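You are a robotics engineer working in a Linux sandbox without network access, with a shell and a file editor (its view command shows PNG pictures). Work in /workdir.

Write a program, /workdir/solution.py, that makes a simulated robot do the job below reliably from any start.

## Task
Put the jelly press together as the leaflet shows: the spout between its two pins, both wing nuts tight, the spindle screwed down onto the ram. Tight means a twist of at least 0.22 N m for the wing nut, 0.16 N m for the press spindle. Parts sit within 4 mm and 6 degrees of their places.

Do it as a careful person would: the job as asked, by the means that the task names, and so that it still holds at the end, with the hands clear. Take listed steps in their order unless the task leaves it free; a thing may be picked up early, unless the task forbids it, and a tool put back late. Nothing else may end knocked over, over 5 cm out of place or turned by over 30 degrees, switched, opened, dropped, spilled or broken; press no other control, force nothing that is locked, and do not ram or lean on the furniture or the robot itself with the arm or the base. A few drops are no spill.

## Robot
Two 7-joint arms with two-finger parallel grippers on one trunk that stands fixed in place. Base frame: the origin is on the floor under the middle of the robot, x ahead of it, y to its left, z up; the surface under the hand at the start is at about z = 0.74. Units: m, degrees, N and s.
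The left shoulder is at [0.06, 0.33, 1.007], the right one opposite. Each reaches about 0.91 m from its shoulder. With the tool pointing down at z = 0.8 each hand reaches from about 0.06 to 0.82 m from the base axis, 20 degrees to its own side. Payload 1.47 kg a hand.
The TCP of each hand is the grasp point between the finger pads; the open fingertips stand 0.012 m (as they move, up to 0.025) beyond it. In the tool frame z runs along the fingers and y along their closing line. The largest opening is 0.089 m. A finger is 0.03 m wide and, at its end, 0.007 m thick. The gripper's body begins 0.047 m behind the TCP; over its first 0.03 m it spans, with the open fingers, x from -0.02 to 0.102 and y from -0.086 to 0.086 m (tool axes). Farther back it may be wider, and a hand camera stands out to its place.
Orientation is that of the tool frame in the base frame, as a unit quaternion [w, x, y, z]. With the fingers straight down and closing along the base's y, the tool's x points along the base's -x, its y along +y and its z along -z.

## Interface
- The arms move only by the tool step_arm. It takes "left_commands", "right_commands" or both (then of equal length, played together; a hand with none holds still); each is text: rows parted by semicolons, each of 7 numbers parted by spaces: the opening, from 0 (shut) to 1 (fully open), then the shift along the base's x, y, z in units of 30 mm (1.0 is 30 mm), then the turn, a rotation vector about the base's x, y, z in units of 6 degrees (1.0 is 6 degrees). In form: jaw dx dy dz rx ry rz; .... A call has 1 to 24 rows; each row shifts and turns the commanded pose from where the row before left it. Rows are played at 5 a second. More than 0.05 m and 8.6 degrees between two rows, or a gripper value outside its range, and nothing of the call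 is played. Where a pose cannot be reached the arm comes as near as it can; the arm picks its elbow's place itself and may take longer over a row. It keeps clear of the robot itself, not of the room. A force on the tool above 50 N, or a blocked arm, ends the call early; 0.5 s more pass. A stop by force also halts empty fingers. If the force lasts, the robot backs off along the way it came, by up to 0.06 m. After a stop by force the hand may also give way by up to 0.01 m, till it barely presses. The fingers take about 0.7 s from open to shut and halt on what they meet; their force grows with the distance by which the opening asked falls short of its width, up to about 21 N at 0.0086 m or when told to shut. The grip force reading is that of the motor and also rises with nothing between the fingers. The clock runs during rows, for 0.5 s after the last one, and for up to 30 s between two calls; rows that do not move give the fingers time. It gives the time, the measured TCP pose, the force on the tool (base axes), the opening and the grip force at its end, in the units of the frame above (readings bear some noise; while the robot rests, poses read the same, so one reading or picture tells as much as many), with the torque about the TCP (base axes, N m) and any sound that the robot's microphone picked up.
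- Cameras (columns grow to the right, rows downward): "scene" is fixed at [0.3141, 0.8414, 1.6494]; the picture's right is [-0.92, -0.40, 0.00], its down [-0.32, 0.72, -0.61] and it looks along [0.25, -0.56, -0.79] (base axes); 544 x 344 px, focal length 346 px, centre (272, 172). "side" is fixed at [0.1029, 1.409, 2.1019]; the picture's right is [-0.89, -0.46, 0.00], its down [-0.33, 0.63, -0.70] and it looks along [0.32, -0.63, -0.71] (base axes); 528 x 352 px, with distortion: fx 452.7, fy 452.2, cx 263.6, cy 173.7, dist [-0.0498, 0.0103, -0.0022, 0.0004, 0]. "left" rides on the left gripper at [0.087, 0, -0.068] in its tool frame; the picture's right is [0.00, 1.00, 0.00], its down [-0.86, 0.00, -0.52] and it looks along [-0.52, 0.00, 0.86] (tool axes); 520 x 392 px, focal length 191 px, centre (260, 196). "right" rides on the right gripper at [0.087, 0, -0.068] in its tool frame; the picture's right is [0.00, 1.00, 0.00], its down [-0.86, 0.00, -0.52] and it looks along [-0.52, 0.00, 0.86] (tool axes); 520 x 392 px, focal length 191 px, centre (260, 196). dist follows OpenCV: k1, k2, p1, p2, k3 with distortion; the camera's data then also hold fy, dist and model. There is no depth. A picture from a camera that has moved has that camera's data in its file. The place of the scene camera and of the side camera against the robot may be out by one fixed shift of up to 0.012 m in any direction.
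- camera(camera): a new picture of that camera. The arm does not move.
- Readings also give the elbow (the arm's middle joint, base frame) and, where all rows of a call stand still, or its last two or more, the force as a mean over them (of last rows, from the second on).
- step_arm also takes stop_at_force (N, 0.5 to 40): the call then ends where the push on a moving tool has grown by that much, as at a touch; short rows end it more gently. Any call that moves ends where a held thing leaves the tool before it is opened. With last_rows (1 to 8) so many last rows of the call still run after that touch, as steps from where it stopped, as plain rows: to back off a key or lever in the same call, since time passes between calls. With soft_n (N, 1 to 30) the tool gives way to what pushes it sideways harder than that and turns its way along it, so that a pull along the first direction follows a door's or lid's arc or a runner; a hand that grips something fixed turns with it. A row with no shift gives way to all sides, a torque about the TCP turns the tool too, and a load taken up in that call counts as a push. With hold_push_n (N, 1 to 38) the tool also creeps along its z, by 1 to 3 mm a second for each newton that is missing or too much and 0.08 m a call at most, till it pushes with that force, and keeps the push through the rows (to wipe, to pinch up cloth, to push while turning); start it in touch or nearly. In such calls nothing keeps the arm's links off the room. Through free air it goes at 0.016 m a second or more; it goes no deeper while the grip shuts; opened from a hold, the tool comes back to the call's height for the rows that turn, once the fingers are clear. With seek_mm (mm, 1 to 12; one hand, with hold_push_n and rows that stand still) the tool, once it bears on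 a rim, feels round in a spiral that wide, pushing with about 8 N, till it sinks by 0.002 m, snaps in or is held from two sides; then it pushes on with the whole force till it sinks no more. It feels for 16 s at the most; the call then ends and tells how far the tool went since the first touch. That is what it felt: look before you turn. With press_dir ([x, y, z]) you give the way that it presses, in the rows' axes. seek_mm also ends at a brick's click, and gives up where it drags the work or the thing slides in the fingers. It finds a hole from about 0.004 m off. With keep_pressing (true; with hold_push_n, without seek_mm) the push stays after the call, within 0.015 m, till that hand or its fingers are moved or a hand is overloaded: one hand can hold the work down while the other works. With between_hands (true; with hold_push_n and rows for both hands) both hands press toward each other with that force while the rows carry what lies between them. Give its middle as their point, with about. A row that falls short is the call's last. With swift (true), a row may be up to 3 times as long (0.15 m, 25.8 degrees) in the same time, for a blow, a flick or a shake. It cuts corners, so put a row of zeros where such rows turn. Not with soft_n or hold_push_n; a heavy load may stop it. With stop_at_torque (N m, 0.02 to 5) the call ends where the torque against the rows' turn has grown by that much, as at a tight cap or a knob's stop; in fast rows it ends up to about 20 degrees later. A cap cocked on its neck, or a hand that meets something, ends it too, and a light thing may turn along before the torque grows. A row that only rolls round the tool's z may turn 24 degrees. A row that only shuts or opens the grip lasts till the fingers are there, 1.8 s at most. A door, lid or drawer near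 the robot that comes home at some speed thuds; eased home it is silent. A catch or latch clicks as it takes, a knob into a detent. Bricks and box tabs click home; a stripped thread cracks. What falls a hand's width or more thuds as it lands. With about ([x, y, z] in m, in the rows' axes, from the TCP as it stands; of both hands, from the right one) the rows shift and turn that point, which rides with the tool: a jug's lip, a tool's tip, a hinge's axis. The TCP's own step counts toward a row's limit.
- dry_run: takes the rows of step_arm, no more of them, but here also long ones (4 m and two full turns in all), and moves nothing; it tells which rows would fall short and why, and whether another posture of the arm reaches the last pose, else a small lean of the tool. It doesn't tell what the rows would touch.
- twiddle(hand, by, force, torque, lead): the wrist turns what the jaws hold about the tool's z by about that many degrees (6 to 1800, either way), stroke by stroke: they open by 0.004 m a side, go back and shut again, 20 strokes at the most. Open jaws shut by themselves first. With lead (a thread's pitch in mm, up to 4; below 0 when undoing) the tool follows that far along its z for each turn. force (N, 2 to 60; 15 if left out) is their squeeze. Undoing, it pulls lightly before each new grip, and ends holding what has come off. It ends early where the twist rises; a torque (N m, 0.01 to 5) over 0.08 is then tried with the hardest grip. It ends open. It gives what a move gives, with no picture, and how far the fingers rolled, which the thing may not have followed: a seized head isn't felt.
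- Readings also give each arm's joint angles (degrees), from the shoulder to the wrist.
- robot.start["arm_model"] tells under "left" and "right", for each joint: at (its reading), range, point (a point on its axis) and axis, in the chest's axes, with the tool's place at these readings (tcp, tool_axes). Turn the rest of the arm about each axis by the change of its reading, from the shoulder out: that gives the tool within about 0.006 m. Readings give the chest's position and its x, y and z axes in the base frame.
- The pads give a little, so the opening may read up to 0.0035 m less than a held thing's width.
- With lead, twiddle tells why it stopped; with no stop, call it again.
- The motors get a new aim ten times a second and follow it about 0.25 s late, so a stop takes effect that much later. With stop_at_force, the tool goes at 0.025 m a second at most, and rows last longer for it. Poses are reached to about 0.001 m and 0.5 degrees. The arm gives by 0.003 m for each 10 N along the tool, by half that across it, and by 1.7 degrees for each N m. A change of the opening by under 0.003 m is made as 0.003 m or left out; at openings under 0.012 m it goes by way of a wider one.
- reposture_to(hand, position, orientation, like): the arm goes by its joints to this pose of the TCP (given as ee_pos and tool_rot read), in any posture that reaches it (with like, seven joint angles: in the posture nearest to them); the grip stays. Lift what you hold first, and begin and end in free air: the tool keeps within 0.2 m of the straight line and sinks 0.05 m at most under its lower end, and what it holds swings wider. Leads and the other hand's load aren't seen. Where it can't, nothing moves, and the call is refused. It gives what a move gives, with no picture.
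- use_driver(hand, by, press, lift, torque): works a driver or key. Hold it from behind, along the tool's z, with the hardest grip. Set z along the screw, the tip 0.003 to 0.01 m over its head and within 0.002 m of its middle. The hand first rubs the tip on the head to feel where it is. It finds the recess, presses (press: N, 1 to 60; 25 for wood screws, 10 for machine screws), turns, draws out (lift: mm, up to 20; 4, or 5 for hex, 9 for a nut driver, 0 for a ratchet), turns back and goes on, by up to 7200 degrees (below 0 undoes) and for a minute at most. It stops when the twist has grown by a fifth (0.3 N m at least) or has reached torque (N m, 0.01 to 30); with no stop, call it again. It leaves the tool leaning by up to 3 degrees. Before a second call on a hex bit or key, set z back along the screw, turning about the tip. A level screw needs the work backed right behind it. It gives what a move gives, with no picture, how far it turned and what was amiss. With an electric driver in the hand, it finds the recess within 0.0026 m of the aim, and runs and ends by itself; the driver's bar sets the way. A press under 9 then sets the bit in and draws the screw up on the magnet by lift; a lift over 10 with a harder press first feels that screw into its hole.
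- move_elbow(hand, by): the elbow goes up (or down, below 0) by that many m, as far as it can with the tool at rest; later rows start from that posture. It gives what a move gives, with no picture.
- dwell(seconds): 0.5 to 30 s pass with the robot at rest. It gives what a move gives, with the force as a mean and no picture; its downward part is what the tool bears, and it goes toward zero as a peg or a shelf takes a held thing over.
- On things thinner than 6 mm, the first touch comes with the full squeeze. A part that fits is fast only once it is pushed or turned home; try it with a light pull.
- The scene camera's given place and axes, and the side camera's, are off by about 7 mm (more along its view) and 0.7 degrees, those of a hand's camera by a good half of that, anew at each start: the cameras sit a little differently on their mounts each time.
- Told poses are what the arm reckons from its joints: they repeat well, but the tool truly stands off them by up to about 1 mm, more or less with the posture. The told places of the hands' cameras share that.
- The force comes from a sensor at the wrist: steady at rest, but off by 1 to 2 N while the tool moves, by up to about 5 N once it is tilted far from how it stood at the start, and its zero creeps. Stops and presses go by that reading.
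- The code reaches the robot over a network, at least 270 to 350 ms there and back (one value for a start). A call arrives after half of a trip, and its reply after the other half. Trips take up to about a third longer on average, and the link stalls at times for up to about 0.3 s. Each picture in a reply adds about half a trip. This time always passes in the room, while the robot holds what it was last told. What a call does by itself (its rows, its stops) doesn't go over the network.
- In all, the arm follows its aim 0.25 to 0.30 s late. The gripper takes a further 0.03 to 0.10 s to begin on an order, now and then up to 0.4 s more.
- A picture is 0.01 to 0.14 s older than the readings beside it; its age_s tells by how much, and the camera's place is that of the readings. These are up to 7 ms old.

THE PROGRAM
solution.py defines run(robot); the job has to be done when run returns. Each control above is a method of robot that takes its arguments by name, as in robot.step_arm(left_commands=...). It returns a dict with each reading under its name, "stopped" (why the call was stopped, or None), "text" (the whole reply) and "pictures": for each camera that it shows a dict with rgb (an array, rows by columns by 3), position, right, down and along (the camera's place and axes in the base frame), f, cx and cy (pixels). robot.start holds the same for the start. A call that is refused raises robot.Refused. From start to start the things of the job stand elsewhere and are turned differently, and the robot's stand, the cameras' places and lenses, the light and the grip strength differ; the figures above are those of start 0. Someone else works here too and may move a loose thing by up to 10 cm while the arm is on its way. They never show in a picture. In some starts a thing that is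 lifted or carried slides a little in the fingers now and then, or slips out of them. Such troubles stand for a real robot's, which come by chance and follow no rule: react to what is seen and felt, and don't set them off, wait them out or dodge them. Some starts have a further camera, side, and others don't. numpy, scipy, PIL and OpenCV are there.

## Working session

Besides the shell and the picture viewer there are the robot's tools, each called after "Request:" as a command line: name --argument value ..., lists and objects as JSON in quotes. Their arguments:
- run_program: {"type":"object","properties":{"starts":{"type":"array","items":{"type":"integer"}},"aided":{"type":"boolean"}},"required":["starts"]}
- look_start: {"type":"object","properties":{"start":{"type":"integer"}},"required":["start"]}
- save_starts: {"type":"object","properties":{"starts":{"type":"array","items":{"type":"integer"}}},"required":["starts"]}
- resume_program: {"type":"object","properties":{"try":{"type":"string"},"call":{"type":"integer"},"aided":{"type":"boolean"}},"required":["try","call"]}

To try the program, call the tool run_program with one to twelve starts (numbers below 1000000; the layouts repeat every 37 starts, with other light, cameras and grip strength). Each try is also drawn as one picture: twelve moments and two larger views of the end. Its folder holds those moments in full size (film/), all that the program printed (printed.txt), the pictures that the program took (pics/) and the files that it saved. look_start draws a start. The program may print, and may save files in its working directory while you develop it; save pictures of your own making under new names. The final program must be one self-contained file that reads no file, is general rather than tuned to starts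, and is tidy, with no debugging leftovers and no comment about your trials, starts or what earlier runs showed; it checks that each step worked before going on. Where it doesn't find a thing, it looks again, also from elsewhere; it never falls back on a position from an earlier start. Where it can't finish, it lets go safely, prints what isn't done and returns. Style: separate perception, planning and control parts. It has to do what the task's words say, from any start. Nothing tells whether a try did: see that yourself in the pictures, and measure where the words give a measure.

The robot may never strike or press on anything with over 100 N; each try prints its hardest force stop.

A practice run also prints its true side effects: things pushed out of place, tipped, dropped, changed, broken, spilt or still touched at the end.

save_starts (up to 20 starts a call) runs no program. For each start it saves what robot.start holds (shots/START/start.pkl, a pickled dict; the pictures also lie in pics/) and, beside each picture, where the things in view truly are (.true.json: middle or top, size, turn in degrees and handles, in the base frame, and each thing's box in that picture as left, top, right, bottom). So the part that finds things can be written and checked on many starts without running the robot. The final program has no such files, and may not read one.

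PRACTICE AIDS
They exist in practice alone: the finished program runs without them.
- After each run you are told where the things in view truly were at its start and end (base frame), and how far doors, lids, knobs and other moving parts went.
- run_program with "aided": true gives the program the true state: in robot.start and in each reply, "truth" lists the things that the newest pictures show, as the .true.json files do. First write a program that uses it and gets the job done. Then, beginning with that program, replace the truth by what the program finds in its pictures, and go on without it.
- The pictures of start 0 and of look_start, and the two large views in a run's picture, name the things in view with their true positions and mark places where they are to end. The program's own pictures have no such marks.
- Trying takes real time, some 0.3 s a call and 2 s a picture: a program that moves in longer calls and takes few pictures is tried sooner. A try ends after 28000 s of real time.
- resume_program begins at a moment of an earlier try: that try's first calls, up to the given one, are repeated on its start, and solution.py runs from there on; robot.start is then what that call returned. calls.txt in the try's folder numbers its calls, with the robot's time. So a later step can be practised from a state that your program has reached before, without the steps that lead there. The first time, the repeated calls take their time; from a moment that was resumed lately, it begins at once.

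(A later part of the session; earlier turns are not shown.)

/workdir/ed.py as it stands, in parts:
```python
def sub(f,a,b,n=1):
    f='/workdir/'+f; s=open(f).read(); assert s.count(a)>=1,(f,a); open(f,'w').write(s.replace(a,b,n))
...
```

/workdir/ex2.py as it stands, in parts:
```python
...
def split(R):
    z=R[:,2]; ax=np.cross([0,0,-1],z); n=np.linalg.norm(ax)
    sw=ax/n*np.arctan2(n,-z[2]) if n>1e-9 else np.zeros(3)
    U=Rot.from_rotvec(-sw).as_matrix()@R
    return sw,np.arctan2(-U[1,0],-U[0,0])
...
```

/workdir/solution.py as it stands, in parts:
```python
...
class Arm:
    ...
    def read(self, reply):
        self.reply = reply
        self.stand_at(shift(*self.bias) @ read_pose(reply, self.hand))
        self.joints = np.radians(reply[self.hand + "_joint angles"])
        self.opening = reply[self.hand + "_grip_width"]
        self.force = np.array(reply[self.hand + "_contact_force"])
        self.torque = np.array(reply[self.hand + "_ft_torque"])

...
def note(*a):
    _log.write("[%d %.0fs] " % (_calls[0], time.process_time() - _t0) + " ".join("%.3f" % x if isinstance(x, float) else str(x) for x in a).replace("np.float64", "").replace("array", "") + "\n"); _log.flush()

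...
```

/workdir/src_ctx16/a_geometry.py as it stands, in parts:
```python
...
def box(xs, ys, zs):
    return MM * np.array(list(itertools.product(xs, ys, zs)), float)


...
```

```bash
cd /workdir; cp -r src src_ctx17; grep -n "note(\|checkpoint(" src/*.py | cut -c1-150 | wc -l; cat > final.py <<'E'
import ast, glob, re, sys
text = "".join(open(f).read() for f in sorted(glob.glob("/workdir/src/*.py")))
tree = ast.parse(text)
drop = set()
for node in ast.walk(tree):
    if isinstance(node, ast.Expr) and isinstance(node.value, ast.Call) and getattr(node.value.func, "id", "") in ("note", "checkpoint"):
        drop |= set(range(node.lineno, node.end_lineno + 1))
lines = [l for i, l in enumerate(text.split("\n"), 1) if i not in drop]
out = "\n".join(lines)
ast.parse(out)
assert "note(" not in out and "checkpoint" not in out
open(sys.argv[1] if len(sys.argv) > 1 else "/workdir/solution.py", "w").write(out)
print(len(drop), "lines dropped;", len(lines), "lines;", "long:", [i for i, l in enumerate(lines, 1) if len(l) > 100])
E
python final.py /tmp/sol.py; python -m pyflakes /tmp/sol.py; python -m pycodestyle --max-line-length=100 /tmp/sol.py 2>&1 | head
```

```text
23
23 lines dropped; 2739 lines; long: [327, 465, 882, 923, 1024, 1033, 1085, 2282, 2417, 2449]
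python3.13: No module named pycodestyle
python3.13: No module named pyflakes
```

```bash
cd /workdir; cat src/j_job.py src/h_arm.py
```

```text
# =============================================================================================
# The job
# =============================================================================================

ORDER = ("stand", "pan", "ring", "stave", "hoop", "ram", "yoke", "washer", "nut", "spindle")
PATIENCE = 14             # moves and setbacks allowed for getting one part in


class Job(Hands):
    """Works through the leaflet, part by part."""

    def work(self, start):
        """Do the job, and tell what is left undone."""
        try:
            self.begin(start)
            self.assemble()
        except Exception as trouble:          # whatever it is, the hands must still let go
            print("Stopped:", trouble)
            note("TROUBLE", trouble, __import__("traceback").format_exc())
        self.clear_away()
        return self.undone()

    def undone(self):
        return [kind for kind in ORDER if len(self.world.fitted(kind)) < KINDS[kind].count]

    def begin(self, start):
        views = [View(start["pictures"][hand], arm.lens, arm.opening)
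                 for hand, arm in self.arms.items()]
        for view in views:
            view.balance()
        for arm in self.arms.values():
            arm.move(raised(arm.tool, max(SURVEY_HEIGHT - arm.tool[2, 3], 0)))
        self.world.chart(self.survey(views), [arm.lens for arm in self.arms.values()])

    def assemble(self):
        tries, doubted = Counter(), []
        while self.undone() or doubted:
            count = sum(thing.fitted for thing in self.world.things)
            tries[count] += 1
            checkpoint(self, self.undone()[:1])
            if tries[count] > PATIENCE:
                raise Trouble("the next part can't be got into its place")
            try:
                self.recover(doubted)
                for kind in self.undone()[:1]:
                    self.advance(kind)
            except Setback as setback:
                print("Setback:", setback)
                note("LOST", setback)
                doubted += setback.things

    def clear_away(self):
        for arm in self.arms.values():
            self.put_back(arm)
        for arm in self.arms.values():
            with contextlib.suppress(Setback):
                self.park(arm)

    def advance(self, kind):
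        """Make one move that brings a part of a kind into its place, or nearer to it."""
        for hoop in self.world.loose("hoop"):
            if self.world.at_basket(hoop) and not seat_under(self.world, hoop):
                return self.free(hoop)
        if not (self.world.loose(kind) or self.seek(kind) or self.seek(kind, leniency=0.8)):
            raise Trouble(f"the {kind} is not to be found")
        for thing in self.world.loose(kind):
            seat = seat_under(self.world, thing)
            if seat:
                return self.make_fast(thing, seat)
        plan = self.plan(kind)
        if not plan:
            self.planner.failed.clear()
            raise Setback(f"there is no way to move the {kind}", *self.world.loose(kind))
        return self.transfer(*plan)

    def free(self, hoop):
        """Lay a caught hoop aside, or else a stave, so that the fingers get at the hoop."""
        (stand,) = self.world.every("stand")
        staves = [stave for stave in self.world.every("stave") if seat_under(self.world, stave)]
        staves.sort(key=lambda stave: 0.15 * abs(carry(inverse(stand.pose), stave.middle)[0])
                    - carry(inverse(hoop.pose), stave.middle)[2])
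        for thing, chain in itertools.product([hoop] + staves, self.chains.values()):
            fitted, thing.fitted = thing.fitted, False
            plan = self.plan_relay(thing, 48 * DEG, chain)
            if plan:
                self.transfer(*plan)
                return self.recover([hoop])
            thing.fitted = fitted
        raise Trouble("the hoop is caught on the staves")

    def transfer(self, take, seat):
        """Move a part, and see how it has come to rest."""
        thing, tumbled = take.thing, lying(take.thing)
        if thing.kind == "yoke" and seat.base:
            views = [self.look_round(top, 0.05, 3, [take.hand]) for top in self.world.studs()]
            self.world.sight_studs(sum(views, []), 5 * MM)
        self.planner.failed.append((thing.pose @ take.grip.closing, take.grip.width))
        arm = self.take(take)
        self.put(arm, seat)
        self.planner.failed.pop()
        if seat.twist:
            off = np.clip(origin(thing.pose) - origin(seat.pose), -2 * MM, 2 * MM) * (1, 1, 0)
            thing.pose = place(*origin(seat.pose) + off, yaw_of(thing.pose))
        elif seat.base:
            thing.pose = seat.pose
            confirmed = self.world.confirm(thing, arm.look(), LOOSE * 0.2, 0.35)
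            note("SEATED", thing.kind, confirmed, carry(inverse(seat.pose), origin(thing.pose)) / MM, turn_vector(inverse(seat.pose) @ thing.pose) / DEG)
            if not (confirmed and seat_under(self.world, thing)):
                raise Setback(f"the {thing.kind} does not look seated", thing)
        else:
            note("RELAY to", origin(seat.pose), tilt_of(seat.pose) / DEG)
            thing.pose = set_down(thing)
            if tumbled:
                self.seek(thing.kind, thing)

    def make_fast(self, thing, seat):
        """Finish a part that sits in its seat."""
        x, y, z = origin(thing.pose)
        thing.pose = place(x, y, z if seat.twist else seat.pose[2, 3], yaw_of(thing.pose))
        if seat.twist:
            self.tighten(thing, seat)
        elif thing.kind in ("stave", "washer"):
            thing.pose = seat.pose
        elif thing.kind == "pan":
            face_spout(thing, self.look_round((x, y, z), 0.2, 3), self.world.besides(thing))
            if not seat_under(self.world, thing):
                raise Setback("the spout is not between its pins", thing)
        elif thing.kind == "hoop":
            if not (self.check_hoop(thing) and seat_under(self.world, thing)):
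                raise Setback("the hoop does not rest on the staves' shoulders", thing)
        elif thing.kind == "stand" and not any(
                self.world.face_stand(thing, self.look_round((x, y, z), height, count))
                for height, count in ((0.24, 3), (0.2, 4))):
            raise Setback("the stand's pins are not to be made out", thing)
        thing.fitted = True
        self.planner.failed.clear()

    def plan(self, kind):
        """The next move for a part of a kind; or None."""
        loose, goal = self.world.loose(kind), origin(self.planner.next_seat(kind)[0].pose)
        chains = sorted(self.chains.values(), key=lambda chain: norm(chain.shoulder - goal))
        for most_lean in np.radians([58] if kind == "spindle" else [3, 22, 37]):
            plan = self.choose(self.planner.direct(loose, most_lean))
            for chain, thing in itertools.product(chains, loose):
                plan = plan or self.plan_relay(thing, most_lean, chain)
            if plan:
                return plan
        detours = (self.choose(self.planner.detours(thing)) for thing in loose if lying(thing))
        return next(filter(None, detours), None)

    def plan_relay(self, thing, most_lean, chain):
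        """A move to a place on the table from which the part is sure to go on; or None."""
        pose, shunned = thing.pose, []
        for _ in range(4):
            plan = self.choose(self.planner.relays(thing, most_lean, chain, shunned))
            if not plan:
                return None
            thing.pose = set_down(thing.moved(plan[1].pose))
            onward, thing.pose = self.choose(self.planner.direct([thing], most_lean)), pose
            if onward:
                return plan
            shunned.append(plan[1].pose)
        return None

    def recover(self, doubted):
        """Free the hands, and work off a list of things whose places are in doubt."""
        for arm in self.arms.values():
            doubted.insert(0, arm.held)
            self.put_back(arm)
        while doubted:
            thing = doubted.pop(0)
            if thing not in self.world.things or (thing.kind == "hoop" and self.check_hoop(thing)):
                continue
            if not thing.fitted:
                thing.pose = raised(thing.pose, -max(hovering(thing, self.world.things), 0))
            self.seek(thing.kind, thing)

    def check_hoop(self, hoop):
        """Look at the hoop from all sides, if it is at the basket; tell whether it is there."""
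        return self.world.at_basket(hoop) and self.world.refit_hoop(
            hoop, self.look_round(hoop.middle, 0.1, 4))

    def seek(self, kind, doubted=None, leniency=1.0):
        """Look for a part that is missing or in doubt; tell whether it was found."""
        doubted = [doubted] if doubted else []
        known = len(self.world.every(kind)) - len(doubted)
        points = [thing.middle for thing in doubted] or self.world.homes(kind)
        for views, region, close in self.lookouts(kind, points):
            self.world.take_stock(views, region, [kind] * close, doubted)
            if close and leniency < 1:
                self.world.find([kind], views, region, leniency=leniency)
            if len(self.world.every(kind)) > known:
                return True
        return False

    def lookouts(self, kind, points):
        """Pictures, their region and whether they are close-ups: near points, then all over."""
        def close_up(point):
            views = self.look_round(point, 0.09 if kind in SMALL else 0.13, 4)
            return views, grown(point[:2], 0.14), True

        def overviews():
            for x, y, _ in points:
                yield self.look_round((x, y, TABLE), 0.24, 3), grown((x, y), 0.22)
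            views = self.tour((hand, parking(chain)) for hand, chain in self.chains.items())
            yield self.survey(views), grown(self.world.outline, 0.02)

        if kind in SMALL:
            yield from map(close_up, points)
        for views, region in overviews():
            yield views, region, False
            glimpses = search(kind, views, self.world.known(kind), region, 3)
            yield from (close_up(thing.middle) for thing, value in glimpses[:4]
                        if kind in SMALL or value > 0.5 * KINDS[kind].least)


def run(robot):
    undone = Job(robot).work(robot.start)
    print("Not done: " + ", ".join(undone) if undone else "The press is put together.")


# =============================================================================================
# Control: one arm's motions and touches
# =============================================================================================


class Trouble(Exception):
    """The job can't go on; the text says why."""


class Setback(Trouble):
    """A step did not work out; the things that it names need a fresh look."""

    def __init__(self, text, *things):
        super().__init__(text)
        self.things = things


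def read_pose(reply, hand):
    w, *axis = unit(reply[hand + "_tool_rot"])
    angle = wrap(2 * np.arctan2(norm(axis), w))
    return shift(*reply[hand + "_ee_pos"]) @ turn(unit(axis) * angle)


def step_between(start, end):
    return np.r_[origin(end) - origin(start), turn_vector(end @ inverse(start))]


STILL = np.zeros(6)


class Arm:
    """One arm with its gripper and camera."""

    def __init__(self, robot, hand):
        self.robot, self.hand = robot, hand
        chest = shift(*robot.start["chest position"])
        chest[:3, :3] = np.array(robot.start["chest axes"]).T
        self.chain = Chain(robot.start["arm_model"][hand], chest)
        self.lens, self.held, self.load, self.source = Lens(), None, None, None
        self.bias = np.zeros(3)
        self.read(robot.start)
        self.jaw = self.opening

    def read(self, reply):
        self.reply = reply
        self.stand_at(shift(*self.bias) @ read_pose(reply, self.hand))
        self.joints = np.radians(reply[self.hand + "_joint angles"])
        self.opening = reply[self.hand + "_grip_width"]
        self.force = np.array(reply[self.hand + "_contact_force"])
        self.torque = np.array(reply[self.hand + "_ft_torque"])

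    def stand_at(self, tool):
        self.tool = tool
        if self.held:
            self.held.pose = tool @ self.load.pose

    def hold(self, thing):
        """Take it that a thing, or nothing, now rides with the tool."""
        self.held = thing
        self.load = thing and Load(thing.shape, inverse(self.tool) @ thing.pose)

    def rows(self, steps, **options):
        """Play steps, each a shift and a rotation vector; tell why they were stopped, if so."""
        text = "; ".join(" ".join(f"{value:.4f}" for value in (
            np.clip(self.jaw / WIDEST, 0, 1), *step[:3] / 0.03, *step[3:] / (6 * DEG)))
            for step in np.reshape(steps, (-1, 6)))
        try:
            self.read(self.robot.step_arm(**{self.hand + "_commands": text}, **options))
        except self.robot.Refused as refusal:
            raise Setback(f"a move of the {self.hand} arm was refused: {refusal}") from None
        stopped, thing = self.reply["stopped"], self.held
        if thing and (self.opening < 0.8 * MM or "left the tool" in str(stopped)):
            self.hold(None)
            raise Setback(f"the {thing.kind} slipped out of the fingers", thing)
        return stopped

    def travel(self, poses, **options):
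        """Go through poses in free air."""
        while poses:
            chunk, poses = [self.tool] + poses[:22], poses[22:]
            steps = [step_between(a, b) for a, b in zip(chunk, chunk[1:])]
            stopped = self.rows(steps + [STILL] * (not poses), **options)
            distance, angle = apart(self.tool, chunk[-1])
            if stopped or distance > 0.008 or angle > 3 * DEG:
                raise Setback(f"the {self.hand} arm did not arrive ({stopped or 'fell short'})")

    def nudge(self, step, pace=0.02, **options):
        """Shift and turn by a step, in rows no longer than the pace, and come to rest."""
        step = np.r_[step, STILL][:6]
        count = int(np.clip(np.ceil(max(norm(step[:3]) / pace, norm(step[3:]) / (4 * DEG))), 1, 22))
        return self.rows([step / count] * count + [STILL] * 2, **options)

    def move(self, goal, pace=0.02, **options):
        return self.nudge(step_between(self.tool, goal), pace, **options)

    def roll(self, angle, pace=22 * DEG, **options):
        """Turn about the tool's own axis; above 0 is the way in which a screw goes in."""
        count = int(np.clip(np.ceil(abs(angle) / pace), 1, 21))
        return self.rows([np.r_[0, 0, 0, self.tool[:3, 2] * angle / count]] * count + [STILL] * 3,
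                         **options)

    def reposture(self, joints):
        """Go by the joints to another posture with the same pose of the tool."""
        try:
            self.read(self.robot.reposture_to(
                hand=self.hand, position=self.reply[self.hand + "_ee_pos"],
                orientation=self.reply[self.hand + "_tool_rot"], like=np.degrees(joints).tolist()))
        except self.robot.Refused:
            self.read(self.robot.move_elbow(hand=self.hand, by=0.2))

    def set_jaw(self, opening):
        self.jaw = opening
        self.rows([STILL] * 3)

    def look(self):
        """A picture; from here on the tool's pose is reckoned as its camera tells it."""
        picture = self.robot.camera(camera=self.hand)["pictures"][self.hand]
        view = View(picture, self.lens, self.opening)
        self.bias = self.bias + origin(view.tool) - origin(self.tool)
        self.stand_at(view.tool)
        return view
```

```bash
cd /workdir; cat src/i_hands.py
```

```text
# =============================================================================================
# Control: looking, taking and putting
# =============================================================================================


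# Offsets to try when a part doesn't go in, in units of its clearance.
FEELERS = [np.zeros(2)] + [radius * heading(angle * DEG)[:2] for radius, angles in (
    (1, (90, 270, 0, 180)), (1.5, (45, 135, 225, 315)), (2, (0, 180, 90, 270)),
    (2.5, (30, 150, 210, 330)), (3, (0, 180, 90, 270, 60, 120, 240, 300))) for angle in angles]


class Hands:
    """Both arms, at work among the things of a world."""

    def __init__(self, robot):
        self.world = World()
        self.arms = {hand: Arm(robot, hand) for hand in HANDS}
        self.chains = {hand: arm.chain for hand, arm in self.arms.items()}
        self.planner = Planner(self.world, self.chains)
        self.parked = set()

    def room(self, arm, *without):
        return self.planner.room(arm.held, *without, balls=arm.chain.balls(arm.joints)[:7])

    def route(self, arm, goal):
        return find_route(arm.chain, arm.joints, arm.tool, goal, self.room(arm),
                          max(arm.opening, arm.jaw), arm.load)

    def go(self, arm, goal, stay_above=False):
        route = self.route(arm, goal)
        if route is None:
            raise Setback(f"the {arm.hand} hand finds no clear way")
        arm.travel(route.across)
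        if not stay_above:
            arm.travel(route.down, stop_at_force=10)

    def rise_to(self, arm, goals):
        """Go to over the first of some poses to which there is a route; tell whether there is."""
        for goal in goals:
            route = self.route(arm, arm.chain.pulled_in(goal))
            if route:
                arm.travel(route.across)
                return True
        return False

    def relax(self, arm):
        """Set an empty hand upright, or else draw it back; undo the roll that the arm gathered."""
        if arm.held:
            return
        if lean_of(arm.tool) > 30 * DEG:
            inward = (arm.chain.shoulder - origin(arm.tool)) * (1, 1, 0)
            upright = tool_pose(origin(arm.tool), azimuth(inward))
            self.rise_to(arm, [raised(upright, height) for height in (0.04, 0.08, 0.14, 0.2)]
                         + [shift(*inward * share) @ arm.tool for share in (0.3, 0.2, 0.1)])
        rolled = abs(arm.joints[2]) > 35 * DEG or abs(arm.joints[4]) > 90 * DEG
        if rolled and self.rise_to(arm, [raised(arm.tool, max(SURVEY_HEIGHT - arm.tool[2, 3], 0))]):
            joints = arm.chain.elbow_up(arm.tool)
            if joints is not None:
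                arm.reposture(joints)
                note("relaxed", arm.hand, np.degrees(arm.joints).round())

    def park(self, arm):
        if arm.hand not in self.parked:
            self.relax(arm)
            self.go(arm, parking(arm.chain))
            self.relax(arm)
            self.parked.add(arm.hand)

    def use(self, hand):
        """One arm, with the other out of its way."""
        for other in self.arms.values():
            if other.hand != hand:
                self.park(other)
        self.parked.discard(hand)
        return self.arms[hand]

    def tour(self, stops):
        """Pictures from some hands and poses, in a handy order."""
        def detour(stop):
            hand, tool = stop
            return 9 * (hand in self.parked) + np.dot(apart(self.arms[hand].tool, tool), (1, 0.2))

        views, stops = [], list(stops)
        while stops:
            hand, tool = stops.pop(np.argmin([detour(stop) for stop in stops]))
            arm = self.use(hand)
            self.relax(arm)
            arm.jaw = arm.jaw if arm.held else WIDEST
            route = self.route(arm, tool)
            if route:
                arm.travel(route.across + route.down)
                views.append(arm.look())
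        return views

    def look_round(self, point, height, count, hands=HANDS):
        chains = {hand: self.chains[hand] for hand in hands}
        return self.tour(views_round(chains, self.planner.room(), point, height, count))

    def survey(self, views):
        """Pictures that, with the given ones, show all of the table that is within reach."""
        for count in (6, 9):
            if not self.world.things:
                self.world.outline = table_outline(views)
            outline = self.world.outline
            if outline is None:
                raise Trouble("the table is not in sight")
            cells = grid(outline.min(0), outline.max(0), 0.04)
            near = np.min([norm(cells - chain.shoulder) for chain in self.chains.values()], 0) < 0.97
            cells = cells[near & (depth_inside(outline, cells) > 0)]
            views = views + self.tour(next_views(self.chains, views, cells, outline, count, 0.012))
        return views

    def look(self, arm):
        """A picture, against which the pose of a held part is checked."""
        view = arm.look()
        if arm.held:
            self.world.check_in_hand(arm.held, view)
            arm.hold(arm.held)
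        return view

    def choose(self, transfers):
        """The first of some transfers for which the arm finds its way; or None."""
        for arm in self.arms.values():
            self.relax(arm)
        barred = set()
        untried = (pair for pair in transfers if (pair[0].hand, id(pair[0].grip)) not in barred)
        for take, seat in itertools.islice(untried, 12):
            arm, tool = self.arms[take.hand], take.thing.pose @ take.grip.closing
            load = Load(take.thing.shape, inverse(take.grip.pose))
            room = self.room(arm, take.thing)
            there = find_route(arm.chain, arm.joints, arm.tool, tool, room, take.opening)
            carrying = tipping(take.thing.kind, take.grip.pose)[-1] @ take.grip.pose
            start = tool @ inverse(take.grip.pose) @ carrying
            goal = raised(seat.pose, seat.entry + 4 * MM) @ carrying
            if not there:
                barred.add((take.hand, id(take.grip)))
            elif find_route(arm.chain, there.joints, start, goal, room, take.grip.width, load):
                return take, seat
            note("no route for", take.hand, take.thing.kind, "there" if not there else "on", origin(tool), yaw_and_lean(tool)[0] / DEG, lean_of(tool) / DEG)
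        return None

    def take(self, take):
        """Pick a thing up and lift it clear of what it rested on."""
        arm, thing, grip = self.use(take.hand), take.thing, take.grip
        note("TAKE", take.hand, thing.kind, thing.middle, "tilt", round(tilt_of(thing.pose) / DEG), "lean", round(lean_of(thing.pose @ grip.closing) / DEG), "width", grip.width, "opening", take.opening)
        arm.jaw = take.opening
        above = thing.cloud[:, 2].max() + 0.012 - lowest(thing.pose @ grip.closing, take.opening)
        spread = FLAT if lying(thing) else freedom(thing)
        for stay_above, leniency in ((True, 0.6), (False, 0.35)):
            goal = arm.chain.pulled_in(raised(thing.pose @ grip.closing, above))
            self.go(arm, goal, stay_above)
            if not self.world.confirm(thing, self.look(arm), spread, leniency):
                raise Setback(f"the {thing.kind} is not where it was", thing)
        arm.move(arm.chain.pulled_in(raised(thing.pose @ grip.closing, above - 0.004)))
        if self.close_on(arm, thing, grip) and self.lift(arm, thing):
            self.look(arm)
            return arm
        arm.set_jaw(take.opening)
        arm.move(arm.chain.pulled_in(raised(arm.tool, above)), 0.008)
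        raise Setback(f"the {thing.kind} was not gripped well", thing)

    def close_on(self, arm, thing, grip):
        """Lower the fingers round a thing and shut them; tell whether they hold it as planned.

        On low parts the fingertips go down till they touch, and at first shut only a little.
        """
        goal, is_pan = thing.pose @ grip.closing, thing.kind == "pan"
        clearance = lowest(goal, grip.width) - thing.cloud[:, 2].min()
        arm.move(goal, 0.005, stop_at_force=4)
        short = origin(arm.tool) - origin(goal)
        if norm(short[:2]) > 2.5 * MM or short[2] > (9 if is_pan else 2.5) * MM:
            return False
        if is_pan or (thing.kind in SMALL and -MM < clearance < (10 if lying(thing) else 3.5) * MM):
            arm.set_jaw(min(arm.jaw, grip.width + 7 * MM))
            arm.nudge(-Z * max(4 * MM, (clearance + 2 * MM) * lying(thing)), MM, stop_at_force=2)
            goal = raised(goal, (arm.tool[2, 3] - goal[2, 3]) * is_pan)
            arm.set_jaw(max(grip.width - 7 * MM, 0))
            if arm.opening < grip.width - 5 * MM:
                return False
        arm.set_jaw(0)
        centring = carry(inverse(arm.tool), origin(goal))[1]
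        thing.pose = goal @ shift(y=-centring) @ inverse(grip.pose)
        return max(0.55 * grip.width - 3 * MM, 0.8 * MM) < arm.opening < grip.width + 3.5 * MM

    def lift(self, arm, thing):
        """Lift a gripped thing a little; tell whether it came freely."""
        start, grip, arm.source = arm.tool, inverse(thing.pose) @ arm.tool, thing.pose
        arm.hold(thing)
        arm.travel([thing.pose @ tip @ grip for tip in tipping(thing.kind, grip)[1:]])
        if not arm.move(arm.chain.pulled_in(raised(arm.tool, 0.03)), 0.005, stop_at_force=8):
            return True
        arm.move(start, 0.005, stop_at_force=20)
        arm.hold(None)
        return False

    def aim(self, arm, seat, height):
        """The tool's pose at which its load stands at a height over a seat."""
        return raised(seat.pose, height) @ inverse(arm.load.pose)

    def sight(self, arm, seat):
        """Fit the load and the seat's base to one picture; the yoke hides too much of its base."""
        view, kind = self.look(arm), arm.held.kind
        if seat.base and kind == "washer":
            self.world.sight_studs([view], 3.5 * MM)
        elif seat.base and kind != "yoke":
            spread = ROUND if seat.base.kind == "stand" else FLAT
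            if not self.world.confirm(seat.base, view, spread + UPWARD):
                raise Setback(f"the {seat.base.kind} is not where it was", seat.base)
        note("   off", carry(inverse(seat.pose), origin(arm.held.pose)) / MM, turn_vector(inverse(seat.pose) @ arm.held.pose) / DEG)

    def hover(self, arm, seat):
        """Bring the load to just over the place where it may first touch its seat."""
        *levelling, seat = map(seat.turned, tipping(arm.held.kind, inverse(arm.load.pose)))
        self.go(arm, arm.chain.pulled_in(self.aim(arm, seat, seat.entry + 8 * MM)), stay_above=True)
        self.sight(arm, seat)
        for height in (20 * MM, 4 * MM):
            for _ in range(3):
                goal = self.aim(arm, seat, seat.entry + height)
                rise = max(arm.tool[2, 3] - goal[2, 3], 0)
                arm.move(arm.chain.pulled_in(raised(goal, rise)))
                if not arm.move(arm.chain.pulled_in(goal), 0.005, stop_at_force=4):
                    break
                arm.nudge(Z * 15 * MM)
                self.sight(arm, seat)
            else:
                raise Setback(f"something is in the way of the {arm.held.kind}", seat.base)
            self.sight(arm, seat)
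        arm.move(self.aim(arm, seat, seat.entry + 4 * MM), stop_at_force=4)
        arm.travel([self.aim(arm, step, seat.entry + 4 * MM) for step in reversed(levelling)])

    def put(self, arm, seat):
        """Bring the load onto a seat and let it go."""
        self.hover(arm, seat)
        if not (self.start_thread if seat.twist else self.feel_in)(arm, seat):
            clear = raised(arm.tool, seat.entry + 0.02)
            arm.move(arm.chain.pulled_in(clear), 0.005, stop_at_force=15)
            self.look(arm)
            raise Setback(f"the {arm.held.kind} does not go in", seat.base)
        if seat.base and arm.held.kind == "hoop":
            self.tip_down(arm, seat)
        self.let_go(arm)

    def tip_down(self, arm, seat):
        """Tip the hoop till its far side rests, with its near side well over the shoulders."""
        middle = origin(arm.held.pose)
        across, height = (middle - carry(arm.tool, 0.02 * Z)) * (1, 1, 0), middle[2] - seat.pose[2, 3]
        tip = turned_about(middle - across, np.cross(Z, unit(across)) * height / (2 * norm(across)))
        arm.move(shift(*unit(across) * 0.8 * MM) @ tip @ self.aim(arm, seat, height))

    def feel_in(self, arm, seat):
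        """Lower the load, feeling for the way in with light touches; tell whether it went in."""
        def height():
            return arm.held.pose[2, 3] - seat.pose[2, 3] - seat.release

        over = self.aim(arm, seat, seat.entry + 3 * MM)
        beyond = 0 if seat.base and seat.release else seat.release + 4 * MM
        for offset in FEELERS:
            if any(offset):
                arm.nudge(Z * 2.5 * MM)
                arm.move(raised(over, arm.tool[2, 3] - over[2, 3]) @ shift(*offset * 0.7 * MM))
            arm.nudge(-Z * (height() + beyond), 0.0015, stop_at_force=4)
            note("LEFT", height() / MM)
            if seat.entry == seat.release or height() < (seat.entry - seat.release) / 2:
                return True
        return False

    def start_thread(self, arm, seat):
        """Set the load on its thread and turn it; tell whether it then stands a light pull."""
        down = (-Z).tolist()
        for attempt, spiral in enumerate((4, 6, 8)):
            if attempt:
                self.hover(arm, seat)
            arm.nudge(-Z * 20 * MM, 0.001, stop_at_force=3)
            note("LEFT", (arm.held.pose[2, 3] - seat.pose[2, 3]) / MM)
            if arm.held.pose[2, 3] > seat.pose[2, 3]:
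                arm.rows([STILL] * 3, hold_push_n=6, seek_mm=spiral, press_dir=down)
            arm.nudge(np.r_[0, 0, 0, -Z * seat.twist], hold_push_n=4, press_dir=down,
                      about=(origin(arm.held.pose) - origin(arm.tool)).tolist())
            height = arm.tool[2, 3]
            if arm.nudge(Z * 20 * MM, 0.001, stop_at_force=8) and arm.tool[2, 3] < height + 1.5 * MM:
                return True
        return False

    def tighten(self, thing, seat):
        """Turn a threaded part, stroke by stroke, till it is home and takes its twist."""
        thread, tight = THREADS[thing.kind], False

        def stance(chain, wrist):
            point = carry(thing.pose, thread.height * Z)
            return driving_pose(chain, point, azimuth(point - chain.shoulder) + np.pi + wrist)

        def left():
            return thing.pose[2, 3] - seat.pose[2, 3] + thread.travel

        arm = self.use(min(HANDS, key=lambda hand: norm(thing.middle - self.chains[hand].shoulder)))
        wrist = yaw_of(thing.pose) - azimuth(thing.middle - arm.chain.shoulder)
        period = 2 * np.pi / KINDS[thing.kind].symmetry
        wrist = thread.stroke / 2 - (thread.stroke / 2 - wrist + 25 * DEG) % period + 25 * DEG
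        if stance(arm.chain, wrist) is None:
            raise Trouble(f"the {thing.kind} is out of reach")
        self.relax(arm)
        arm.jaw = thread.back
        self.go(arm, raised(stance(arm.chain, wrist), 0.022))
        while left() > -2 * thread.pitch:
            if arm.move(stance(arm.chain, wrist), 0.005, stop_at_force=8):
                break
            arm.set_jaw(thread.drive)
            if arm.opening < 0.01:
                break
            tight = self.stroke(arm, -thread.stroke / 2, thread.twist)
            turned = wrist - arm.chain.wrist_angle(arm.tool) - thread.play
            thing.pose = thing.pose @ place(0, 0, -thread.pitch * turned / (2 * np.pi), -turned)
            arm.set_jaw(thread.back)
            if tight or turned < 30 * DEG:
                break
            wrist = thread.stroke / 2
            arm.roll(-thread.stroke)
        arm.move(arm.chain.pulled_in(raised(arm.tool, 0.035)), 0.008)
        note("TIGHT", thing.kind, tight, left() / MM)
        if not tight or left() > 0.3 * thread.travel:
            raise Setback(f"the {thing.kind} is not tight", thing)

    def stroke(self, arm, end, twist):
        """Roll on to a wrist angle, slowly once it gets stiff; tell whether the twist is held."""
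        def left():
            return arm.chain.wrist_angle(arm.tool) - end

        if not arm.roll(left(), 12 * DEG, stop_at_torque=0.12) and arm.torque[2] < twist:
            return False
        for _ in range(int(left() / (4 * DEG)) + 1):
            arm.roll(4 * DEG, 2 * DEG)
            note("twist", arm.torque[2], arm.opening / MM, arm.chain.wrist_angle(arm.tool) / DEG)
            if all(arm.torque[2] > twist and not arm.rows([STILL]) for _ in range(3)):
                return True
        return False

    def put_back(self, arm):
        """Put a load back where it came from, or else down on what is under it."""
        if not arm.held and arm.jaw < arm.opening - 3 * MM:
            arm.set_jaw(arm.opening + 9 * MM)
        with contextlib.suppress(Setback):
            if arm.held:
                self.put(arm, Seat(None, arm.source, 25 * MM))
        with contextlib.suppress(Setback):
            if arm.held:
                depth = lowest(arm.tool, arm.opening, arm.load) - TABLE + 4 * MM
                arm.nudge(-Z * depth, 0.005, stop_at_force=4)
                self.let_go(arm)

    def let_go(self, arm):
        thing = arm.held
        arm.hold(None)
        arm.set_jaw(max(arm.opening + 9 * MM, 0.013))
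        above = thing.cloud[:, 2].max() + 0.01 - lowest(arm.tool, arm.opening)
        arm.move(arm.chain.pulled_in(raised(arm.tool, max(above, 0.01))), 0.008)
```

```bash
cd /workdir; awk 'length>100 {print FILENAME":"FNR": "$0}' src/*.py | grep -v "note("; cat src/d_map.py; sed -n 1,110p src/c_fit.py
```

```text
src/b_parts.py:95:     return block + [box((-125, 125), (-35.8, 35.8), (0, 8)), box((-4.7, 59.7), (-3.7, 3.7), (8, 16))]
src/c_fit.py:64:             shares[near] = self.shape.entry(carry(back, starts[near]), carry(back, ends[near]), grow)
src/e_search.py:30:     return thing.kind in ("rack", "board") or (thing.fitted and thing.kind in ("stand", "pan", "ring"))
src/e_search.py:71:     """Points just inside a thing's edges, which count for it, and beside it, which count against."""
src/e_search.py:172:             (1 / np.bincount(shown[0])[shown[0]], (shown[0], (way * side + spots[:, 0]) * side + spots[:, 1])),
src/e_search.py:181:         scores += (templates @ windows.reshape(bins * side ** 2, -1))[:, shifts @ (2 * reach + 1, 1)]
src/e_search.py:233:     return (FLAT if KINDS[thing.kind].symmetry else ROUND) + UPWARD * (thing.pose[2, 3] > TABLE + MM)
src/i_hands.py:110:             near = np.min([norm(cells - chain.shoulder) for chain in self.chains.values()], 0) < 0.97
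src/i_hands.py:248:         across, height = (middle - carry(arm.tool, 0.02 * Z)) * (1, 1, 0), middle[2] - seat.pose[2, 3]
src/i_hands.py:282:             if arm.nudge(Z * 20 * MM, 0.001, stop_at_force=8) and arm.tool[2, 3] < height + 1.5 * MM:


# =============================================================================================
# Perception: the table, and what stands on it besides the parts
# =============================================================================================


def grid(low, high, cell, z=TABLE):
    """Points of a level grid; the first index runs along x and the second along y."""
    xs, ys = (np.arange(a, b, cell) for a, b in zip(low[:2], high[:2]))
    return np.stack(np.broadcast_arrays(xs[:, None], ys, z), -1)


def depth_inside(outline, points):
    """How far points lie inside a convex outline; negative outside it."""
    sides = ConvexHull(outline).equations
    return -(np.asarray(points)[..., :2] @ sides[:, :2].T + sides[:, 2]).max(-1)


def grown(outline, margin):
    around = np.reshape(outline, (-1, 1, 2)) + polygon(margin, 8)
    return cv2.convexHull(around.reshape(-1, 2).astype(np.float32))[:, 0]


def table_outline(views):
    """The rectangle round the largest level patch that has the table's colour."""
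    cells = grid((-0.3, -1.3), (1.3, 1.3), 0.01)
    votes, seen = np.zeros((2, *cells.shape[:2]))
    for view in views:
        pixels, distance = view.project(cells)[0], norm(cells - view.eye)
        glare = view.sample(view.rgb, pixels).min(-1) > 0.93
        weight = (view.shows(cells) & ~glare & (distance < 1.1)) / distance ** 2
        votes += weight * (view.paint(["table"], pixels) > 0.5)
        seen += weight
    patch = ndimage.binary_opening(votes > 0.45 * seen, np.ones((3, 3)))
    labels, count = ndimage.label(ndimage.binary_dilation(patch, iterations=3))
    if not count:
        return None
    largest = patch & (labels == np.bincount(labels[patch]).argmax())
    return cv2.boxPoints(cv2.minAreaRect(cells[largest][:, :2].astype(np.float32)))


def find_clutter(views, things, *regions, cell=0.01):
    """Convex things round whatever hides the table from every side and is no known thing."""
    cells = grid(regions[-1].min(0), regions[-1].max(0), cell)
    known = [view.covered(things, 2) for view in views]

    def see_through(points):
        clear, blocked = np.zeros((2, *points.shape[:-1]))
        for view, mask in zip(views, known):
            pixels = view.project(points)[0]
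            counts = (view.shows(points) & (norm(points - view.eye) < 0.8)
                      & (view.sample(view.rgb, pixels).min(-1) < 0.93))
            table = view.paint(["table"], pixels) > 0.5
            clear += counts & table
            blocked += counts & ~table & (view.sample(mask, pixels, cv2.INTER_NEAREST) == 0)
        return clear, blocked

    clear, blocked = see_through(cells)
    footprint = (blocked >= 2) & (clear <= 0.15 * blocked)
    footprint &= np.all([depth_inside(region, cells) > cell for region in regions], 0)
    footprint = ndimage.binary_opening(footprint, np.ones((2, 2)))
    labels, count = ndimage.label(footprint, np.ones((3, 3)))
    room = ndimage.distance_transform_edt(footprint) * cell
    clutter = []
    for patch in (labels == k + 1 for k in range(count)):
        heights = np.arange(0, min(0.3, 6 * room[patch].max()), cell)
        columns = cells[patch][:, None] + heights[:, None] * Z
        clear, blocked = see_through(columns)
        solid = columns[np.minimum.accumulate((clear <= 0.15 * blocked), axis=1)]
        corners = (solid[:, None] + box((-6, 6), (-6, 6), (0, 10))).reshape(-1, 3)
        shape = Shape([corners[ConvexHull(corners).vertices]], 6 * MM)
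        clutter.append(Thing("clutter", np.eye(4), shape))
    return clutter


# =============================================================================================
# Perception: pictures, and fitting part models to their edges
# =============================================================================================

CAMERA_ON_TOOL = np.array([[0.0, -0.8560, -0.5170, 0.0866],
                           [1.0, 0.0, 0.0, 0.0],
                           [0.0, -0.5170, 0.8560, -0.0674],
                           [0.0, 0.0, 0.0, 1.0]])

# How a pose may be off: each column is one likely shift and turn, in the base's axes.
FLAT = np.diag([0.02, 0.02, 0, 0, 0, 0.3])
ROUND = np.diag([0.02, 0.02, 0, 0, 0, 0])
LOOSE = np.diag([0.02, 0.02, 0.01, 0.2, 0.2, 0.3])
UPWARD = np.diag([0, 0, MM, 0, 0, 0])

# How a camera may be off, in its own axes, once its picture of the fingers is right.
MOUNT_SPREAD = np.diag([0.5 * MM, 0.5 * MM, 1.5 * MM] + [0.4 * DEG] * 3)
MOUNT_SPREAD[:3, 3:] = np.cross(carry(inverse(CAMERA_ON_TOOL), 0.005 * Z), 0.4 * DEG * np.eye(3)).T

# How each paint looks against the table: the mean and spread of its brightness; then for redness
# and for yellowness the value at the table's brightness, its slope with brightness, its spread.
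PALETTE = {
    "table": (0.0, 0.25, 0.0, -0.07, 0.018, -0.01, -0.22, 0.04),
    "green": (-0.55, 0.45, -0.29, 0.35, 0.11, -0.22, -0.29, 0.05),
    "white": (0.33, 0.22, -0.04, -0.07, 0.025, -0.27, -0.19, 0.045),
    "grey": (-0.6, 0.55, -0.09, 0.02, 0.04, -0.375, -0.04, 0.06),
    "black": (-1.8, 0.45, -0.09, 0.0, 0.035, -0.38, 0.0, 0.05),
    "oak": (-0.8, 0.48, 0.12, -0.12, 0.036, -0.025, -0.27, 0.056),
    "walnut": (-0.9, 0.42, 0.17, -0.13, 0.04, -0.2, -0.2, 0.06),
    "red": (-1.2, 0.53, 0.13, -0.515, 0.1, -0.14, -0.18, 0.08),
}


class Thing:
    """A part in the room: its kind, its model and where it is believed to be."""

    def __init__(self, kind, pose, shape=None):
        self.kind, self.pose = kind, pose
        self.shape = shape or SHAPES[kind]
        self.fitted = False

    @property
    def middle(self):
        return carry(self.pose, self.shape.middle)

    @property
    def cloud(self):
        return carry(self.pose, self.shape.cloud)

    def moved(self, pose):
        return Thing(self.kind, pose, self.shape)

    def entry(self, starts, ends, grow=-0.3 * MM):
        """The share of each way, from start to end, after which it enters the thing; else 1."""
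        starts = np.broadcast_to(starts, ends.shape)
        ways, offsets = ends - starts, self.middle - starts
        along = np.clip(np.sum(ways * offsets, 1) / np.sum(ways * ways, 1), 0, 1)
        near = norm(ways * along[:, None] - offsets) < self.shape.radius + abs(grow)
        shares = np.ones(len(ends))
        if near.any():
            back = inverse(self.pose)
            shares[near] = self.shape.entry(carry(back, starts[near]), carry(back, ends[near]), grow)
        return shares


def ground_under(things, points, top=TABLE + 0.06):
    """The height of what lies under each point, from a given height down."""
    ends = points * (1, 1, 0) + TABLE * Z
    shares = [thing.entry(ends + (top - TABLE) * Z, ends, 0) for thing in things]
    return top + (TABLE - top) * np.min([np.ones(len(points))] + shares, 0)


class Lens:
    """How a hand's camera truly sits against its told place, and how it renders the table."""

    def __init__(self):
        self.error, self.hands, self.table = np.eye(4), {}, np.array([-0.55, 0.07, 0.4])


def usual_tone(tones, guess, windows):
    """The commonest tone near a guess, sought in ever narrower windows."""
    for window in windows:
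        alike = tones[norm((tones - guess) / window) < 1]
        guess = np.median(alike, 0) if len(alike) > 100 else guess
    return guess


class View:
    """One picture from a hand's camera."""

    def __init__(self, picture, lens, opening):
        self.rgb = np.asarray(picture["rgb"], np.float32) / 255
        self.lens, self.opening = lens, opening
        self.focal = picture["f"]
        self.centre = np.array([picture["cx"], picture["cy"]]) - 0.5
        self.told = np.eye(4)
        self.told[:3] = np.array([picture[k] for k in ("right", "down", "along", "position")]).T
        left, _, right = np.linalg.svd(self.told[:3, :3])
        self.told[:3, :3] = left @ right

    @property
    def tool(self):
        return self.told @ inverse(CAMERA_ON_TOOL)

    @property
    def pose(self):
        return self.told @ self.lens.error
```

```bash
cd /workdir; cat src/e_world.py
```

```text
# =============================================================================================
# Perception: what is believed about the room
# =============================================================================================

LARGE = ("stand", "yoke", "ring", "rack", "board", "hoop", "pan")
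SMALL = ("washer", "nut")
HOMES = {"washer": (0.026, 0, 0.016), "nut": (-0.09, 0, 0.01)}      # in the frame of the board


class World:
    """The table and the things on it."""

    def __init__(self):
        self.things, self.outline = [], None

    def every(self, kind):
        return [thing for thing in self.things if thing.kind == kind]

    def loose(self, kind):
        return [thing for thing in self.every(kind) if not thing.fitted]

    def fitted(self, kind):
        return [thing for thing in self.every(kind) if thing.fitted]

    def besides(self, *things):
        return [thing for thing in self.things if thing not in things]

    def missing(self, kind):
        return KINDS[kind].count - len(self.every(kind))

    def known(self, kind):
        """The things that are surely no part of a kind."""
        return [thing for thing in self.things if thing.kind != "clutter"
                or (kind in SMALL and thing.shape.high[2] > TABLE + 0.05)]

    def homes(self, kind):
        """Where the board keeps the parts of a kind."""
        return [carry(board.pose, HOMES[kind]) for board in self.every("board") if kind in HOMES]

    def chart(self, views, lenses):
        """Find the table and the things in a first survey, and calibrate the lenses on them."""
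        self.outline = table_outline(views)
        region = grown(self.outline, 0.02)
        for lens in lenses:
            aim_lens([view for view in views if view.lens is lens])
        self.find(LARGE, views, region, leniency=0.7)
        fit(self.things, [FLAT] * len(self.things), views, (), (4, 3, 3, 2, 2, 1.4), lenses)
        self.things = [thing for thing in self.things
                       if polish(thing, views, self.things) > KINDS[thing.kind].least]
        for kinds in (LARGE, ("stave", "ram", "spindle")):
            self.find(kinds, views, region)
            fit(self.things, [freedom(thing) for thing in self.things], views, (),
                (2, 2, 1.4, 1.4, 1, 1), lenses)
        self.things += find_clutter(views, self.things, self.outline)
        for board in self.every("board"):
            self.find(("washer",), views, grown(board.cloud[:, :2], 0.01))

    def find(self, kinds, views, region, hints=(), leniency=1.0):
        """Search a region for the missing things of some kinds, for as long as more are found."""
        for kind in kinds:
            while self.missing(kind):
                poses = [hint.pose for hint in hints if hint.kind == kind]
                found = search(kind, views, self.known(kind), region, self.missing(kind), poses,
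                               kind not in LARGE or bool(poses))
                note("found", kind, [(round(v, 2), t.middle.round(3), round(tilt_of(t.pose) / DEG)) for t, v in found[:self.missing(kind) + 1]])
                found = [thing for thing, value in found if value > leniency * KINDS[kind].least]
                if not found:
                    break
                self.things += found[:self.missing(kind)]

    def take_stock(self, views, region, kinds, doubted=()):
        """From new pictures, forget what has left a region and look there for what is missing."""
        kinds = [kind for kind in KINDS if kind in kinds or kind not in SMALL]
        gone = [thing for thing in doubted if not thing.fitted]
        self.things = self.besides(*gone)
        if len(gone) < len(doubted):
            self.refit_press(views)
        for thing in list(self.things):
            if not thing.fitted and depth_inside(region, thing.middle) > 0 and (
                    thing.shape.radius < 0.1 if thing.kind == "clutter"
                    else thing.kind in kinds and not self.still_there(thing, views)):
                note("gone", thing.kind, thing.middle)
                self.things.remove(thing)
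                gone.append(thing)
        self.find(kinds, views, region, gone)
        self.things += find_clutter(views, self.things, self.outline, region)

    def still_there(self, thing, views):
        """Refit a loose thing to new pictures; deny it only if they show its place without it."""
        views, others = best_views(views, thing.middle, 6), self.besides(thing)
        trial = thing.moved(thing.pose)
        value = polish(trial, views, others)
        note("   recheck", thing.kind, round(merit(thing, views, others), 2), round(value, 2), (trial.middle - thing.middle) / MM)
        if value < 0.8 * KINDS[thing.kind].least:
            return not self.in_sight(thing, views)
        if value > merit(thing, views, others) + 0.03:
            thing.pose = trial.pose
        return True

    def refit_press(self, views):
        """Refit the stand, with all that is fitted on it, to new pictures."""
        (stand,) = self.every("stand")
        views, others = best_views(views, stand.middle, 6), self.besides(stand)
        starts = [stand.moved(shift(*step) @ stand.pose) for step in [0 * Z, *circle(0.012, 6)]]
        trial, value = best_fit(starts, views, others, FLAT)
        note("   press", round(merit(stand, views, others), 2), round(value, 2), (trial.middle - stand.middle) / MM)
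        if value > merit(stand, views, others) + 0.04:
            self.move_press(trial.pose @ inverse(stand.pose))

    def face_stand(self, stand, views):
        """Turn the stand the way round that its pins show; tell whether they show it clearly."""
        self.refit_press(views)
        ways = [stand.moved(stand.pose @ turn(Z * angle)) for angle in (0, np.pi)]
        marks = [pin_marks(way, views, self.besides(stand)) for way in ways]
        note("PINS", np.array(marks))
        stand.pose = ways[np.argmax(marks)].pose
        return np.ptp(marks) > 0.15

    def at_basket(self, thing):
        """Whether a thing is over the fitted ring."""
        return any(norm((thing.middle - ring.middle)[:2]) < 0.09 for ring in self.fitted("ring"))

    def refit_hoop(self, hoop, views):
        """Refit the hoop, which may have slid or caught anyhow; tell whether it is there."""
        others = self.besides(hoop)
        here, value = best_fit([hoop.moved(hoop.pose)], views, others, LOOSE / 10)
        there = hoop.moved(caught_hoop(views, others, grown(hoop.middle[:2], 0.16)))
        more = merit(there, views, others)
        note("   hoop", value, more, here.middle, there.middle, tilt_of(here.pose) / DEG, tilt_of(there.pose) / DEG)
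        if max(value, more) < 0.8 * KINDS["hoop"].least:
            return False
        hoop.pose = there.pose if more > value + 0.03 else here.pose
        return True

    def move_press(self, motion):
        for thing in self.things:
            if thing.fitted or thing.kind == "stand":
                thing.pose = motion @ thing.pose

    def in_sight(self, thing, views):
        """Whether the pictures would show enough of a thing to tell that it is there."""
        return exposure(thing, views, self.things) > 0.55

    def refit(self, thing, view, spread, starts):
        """The best fit to one picture that is found from some poses, and its merit."""
        others, fits = self.besides(thing), []
        widest = np.clip(3 * MM * view.focal / norm(view.eye - thing.middle), 2.5, 6)
        for start in starts:
            trial, value = thing.moved(start), -1
            for _ in range(4):
                rival = trial.moved(trial.pose)
                fit([rival], [spread], [view], others, [*np.geomspace(widest, 1, 6), 1])
                gain = merit(rival, [view], others) - value
                if gain < 0.02:
                    break
                trial, value = rival, value + gain
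            fits.append((trial.pose, value))
        return max(fits, key=lambda pair: pair[1])

    def confirm(self, thing, view, spread=FLAT + UPWARD, leniency=0.6):
        """Refit a thing to a new picture, if that bears it out; far only on clear evidence."""
        others = self.besides(thing)
        steady = thing.moved(thing.pose)
        fit([steady], [spread * 0.025], [view], others, (1.4, 1.4, 1, 1))
        pose, value = steady.pose, merit(steady, [view], others)
        far, more = self.refit(thing, view, spread, [thing.pose])
        note("confirm", thing.kind, round(value, 2), (steady.middle - thing.middle) / MM, round(more, 2), (thing.moved(far).middle - thing.middle) / MM, turn_vector(far @ inverse(thing.pose)) / DEG)
        if more > value + 0.04:
            pose, value = far, more
        if value < leniency * KINDS[thing.kind].least:
            return not self.in_sight(thing, [view])
        thing.pose = pose
        return True

    def studs(self):
        (stand,) = self.every("stand")
        return carry(stand.pose, [X * POST, -X * POST]) * (1, 1, 0) + (TABLE + STUD_TOP) * Z

    def sight_studs(self, views, reach):
        """Refit the press by the tops of its studs, as far as close pictures show them."""
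        pairs = []
        for top in self.studs():
            spots = [find_disc(view, top, 3 * MM, reach) for view in views
                     if norm(view.eye - top) < 0.2
                     and view.shows(top + circle(3.5 * MM), self.things).all()]
            if spots:
                note("stud", *[((spot - top) / MM)[:2].round(1) for spot in spots])
                pairs.append((top, np.median(spots, 0)))
        if pairs:
            believed, seen = (place(*tops.mean(0), azimuth(tops[0] - tops[-1]))
                              for tops in np.swapaxes(pairs, 0, 1))
            self.move_press(seen @ inverse(believed))

    def check_in_hand(self, thing, view):
        """Refit a held thing; far only if the picture clearly shows that it has slid."""
        others, play = self.besides(thing), play_in_hand(thing, view.tool)

        def support(trial):
            return edge_support(trial, [view], others)[0] * (bite(trial, view) > least_bite)

        least_bite = min(1.5 * MM, bite(thing, view) - MM)
        sags = np.arange(-3 if thing.kind == "spindle" else -1, 5.1, 0.5)
        trials = [thing.moved(twisted(thing.pose, play[:, :2] @ (-drop, sag), thing.middle))
                  for drop in np.arange(-2, 15, 1.5)
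                  for sag in (sags if norm(play[3:, 1]) > 0.5 * DEG else [0])]
        steady, trials = thing.moved(thing.pose), sorted(trials, key=support)[-3:]
        fit([steady], [play * 0.3], [view], others, (2, 1.4, 1, 1))
        for trial in trials:
            fit([trial], [play], [view], others, (4, 2.8, 2, 1.4, 1, 1))
        slid = max(trials, key=support)
        best = slid if support(slid) > support(steady) + 0.04 else steady
        note("inhand", thing.kind, round(support(steady), 2), round(support(slid), 2), ((best.middle - thing.middle) @ view.tool[:3, :3] / MM).round(1), (turn_vector(best.pose @ inverse(thing.pose)) @ view.tool[:3, :3] / DEG).round(1), "MOVED" * int(apart(best.pose, thing.pose)[0] > 1.5 * MM))
        thing.pose = best.pose
```

```bash
cd /workdir; sed -n 28,32p src/e_search.py; sed -n 160,186p src/e_search.py; sed -n 228,234p src/e_search.py
```

```text
def bears(thing):
    """Whether other things may lie on a thing."""
    return thing.kind in ("rack", "board") or (thing.fitted and thing.kind in ("stand", "pan", "ring"))


    offsets = cell * offsets[norm(offsets) < reach]
    scores = np.zeros((len(turns), len(offsets)), np.float32)
    for view in views:
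        middle, slopes = view.project(centre)[0], view.slopes(centre[None])[0]
        size = cell * np.linalg.norm(slopes, 2)
        facing = [np.sum(n * (view.eye - centre - points), -1) > 0 for n in (first, second)]
        shown = np.nonzero((facing[0] != facing[1]) | (facing[0] & edges.sharp))
        spots = (view.project(centre + points[shown])[0] - middle) / size
        spots = np.clip(spots.round().astype(int) + half, 0, side - 1)
        way = along[shown] @ slopes.T
        way = np.round(np.arctan2(way[:, 0], -way[:, 1]) * bins / np.pi).astype(int) % bins
        templates = sparse.csr_matrix(
            (1 / np.bincount(shown[0])[shown[0]], (shown[0], (way * side + spots[:, 0]) * side + spots[:, 1])),
            (len(turns), bins * side ** 2), np.float32)
        span = (-half - reach, -half - reach), (half + reach + 1, half + reach + 1)
        before = [thing for thing in known if not bears(thing)
                  and norm(thing.middle - view.eye) < norm(centre - view.eye) - shape.radius]
        maps = edge_maps(view, middle + size * grid(*span, 1)[..., :2], size,
                         view.covered(before) | view.hand, bins)
        windows = np.lib.stride_tricks.sliding_window_view(maps, (2 * reach + 1,) * 2, (1, 2))
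        shifts = np.round(offsets @ slopes.T / size).astype(int) + reach
        scores += (templates @ windows.reshape(bins * side ** 2, -1))[:, shifts @ (2 * reach + 1, 1)]
    poses = []
    for i in np.argsort(-scores.max(1))[:20 * count]:
        pose = shift(*centre + offsets[scores[i].argmax()]) @ turns[i] @ shift(*-shape.middle)
        if len(poses) < count and all(apart(pose, other)[1] > 20 * DEG for other in poses):
            poses.append(pose)

def freedom(thing):
    """How a loose thing may be moved in a fit to pictures from several sides."""
    if lying(thing):
        return LOOSE
    return (FLAT if KINDS[thing.kind].symmetry else ROUND) + UPWARD * (thing.pose[2, 3] > TABLE + MM)
```

```bash
cd /workdir; cat ed.py; python - <<'E'
from ed import sub
sub("b_parts.py" if False else "src/b_parts.py", """    return block + [box((-125, 125), (-35.8, 35.8), (0, 8)), box((-4.7, 59.7), (-3.7, 3.7), (8, 16))]
""", """    plank, rail = box((-125, 125), (-35.8, 35.8), (0, 8)), box((-4.7, 59.7), (-3.7, 3.7), (8, 16))
    return block + [plank, rail]
""")
E
git status 2>/dev/null | head -1; grep -n "plank" src/b_parts.py
```

```text
def sub(f,a,b,n=1):
    f='/workdir/'+f; s=open(f).read(); assert s.count(a)>=1,(f,a); open(f,'w').write(s.replace(a,b,n))
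def between(f,a,b,new):
    f='/workdir/'+f; s=open(f).read(); i=s.index(a); j=s.index(b,i+1) if b else len(s); open(f,'w').write(s[:i]+new+s[j:])
95:    plank, rail = box((-125, 125), (-35.8, 35.8), (0, 8)), box((-4.7, 59.7), (-3.7, 3.7), (8, 16))
96:    return block + [plank, rail]
```

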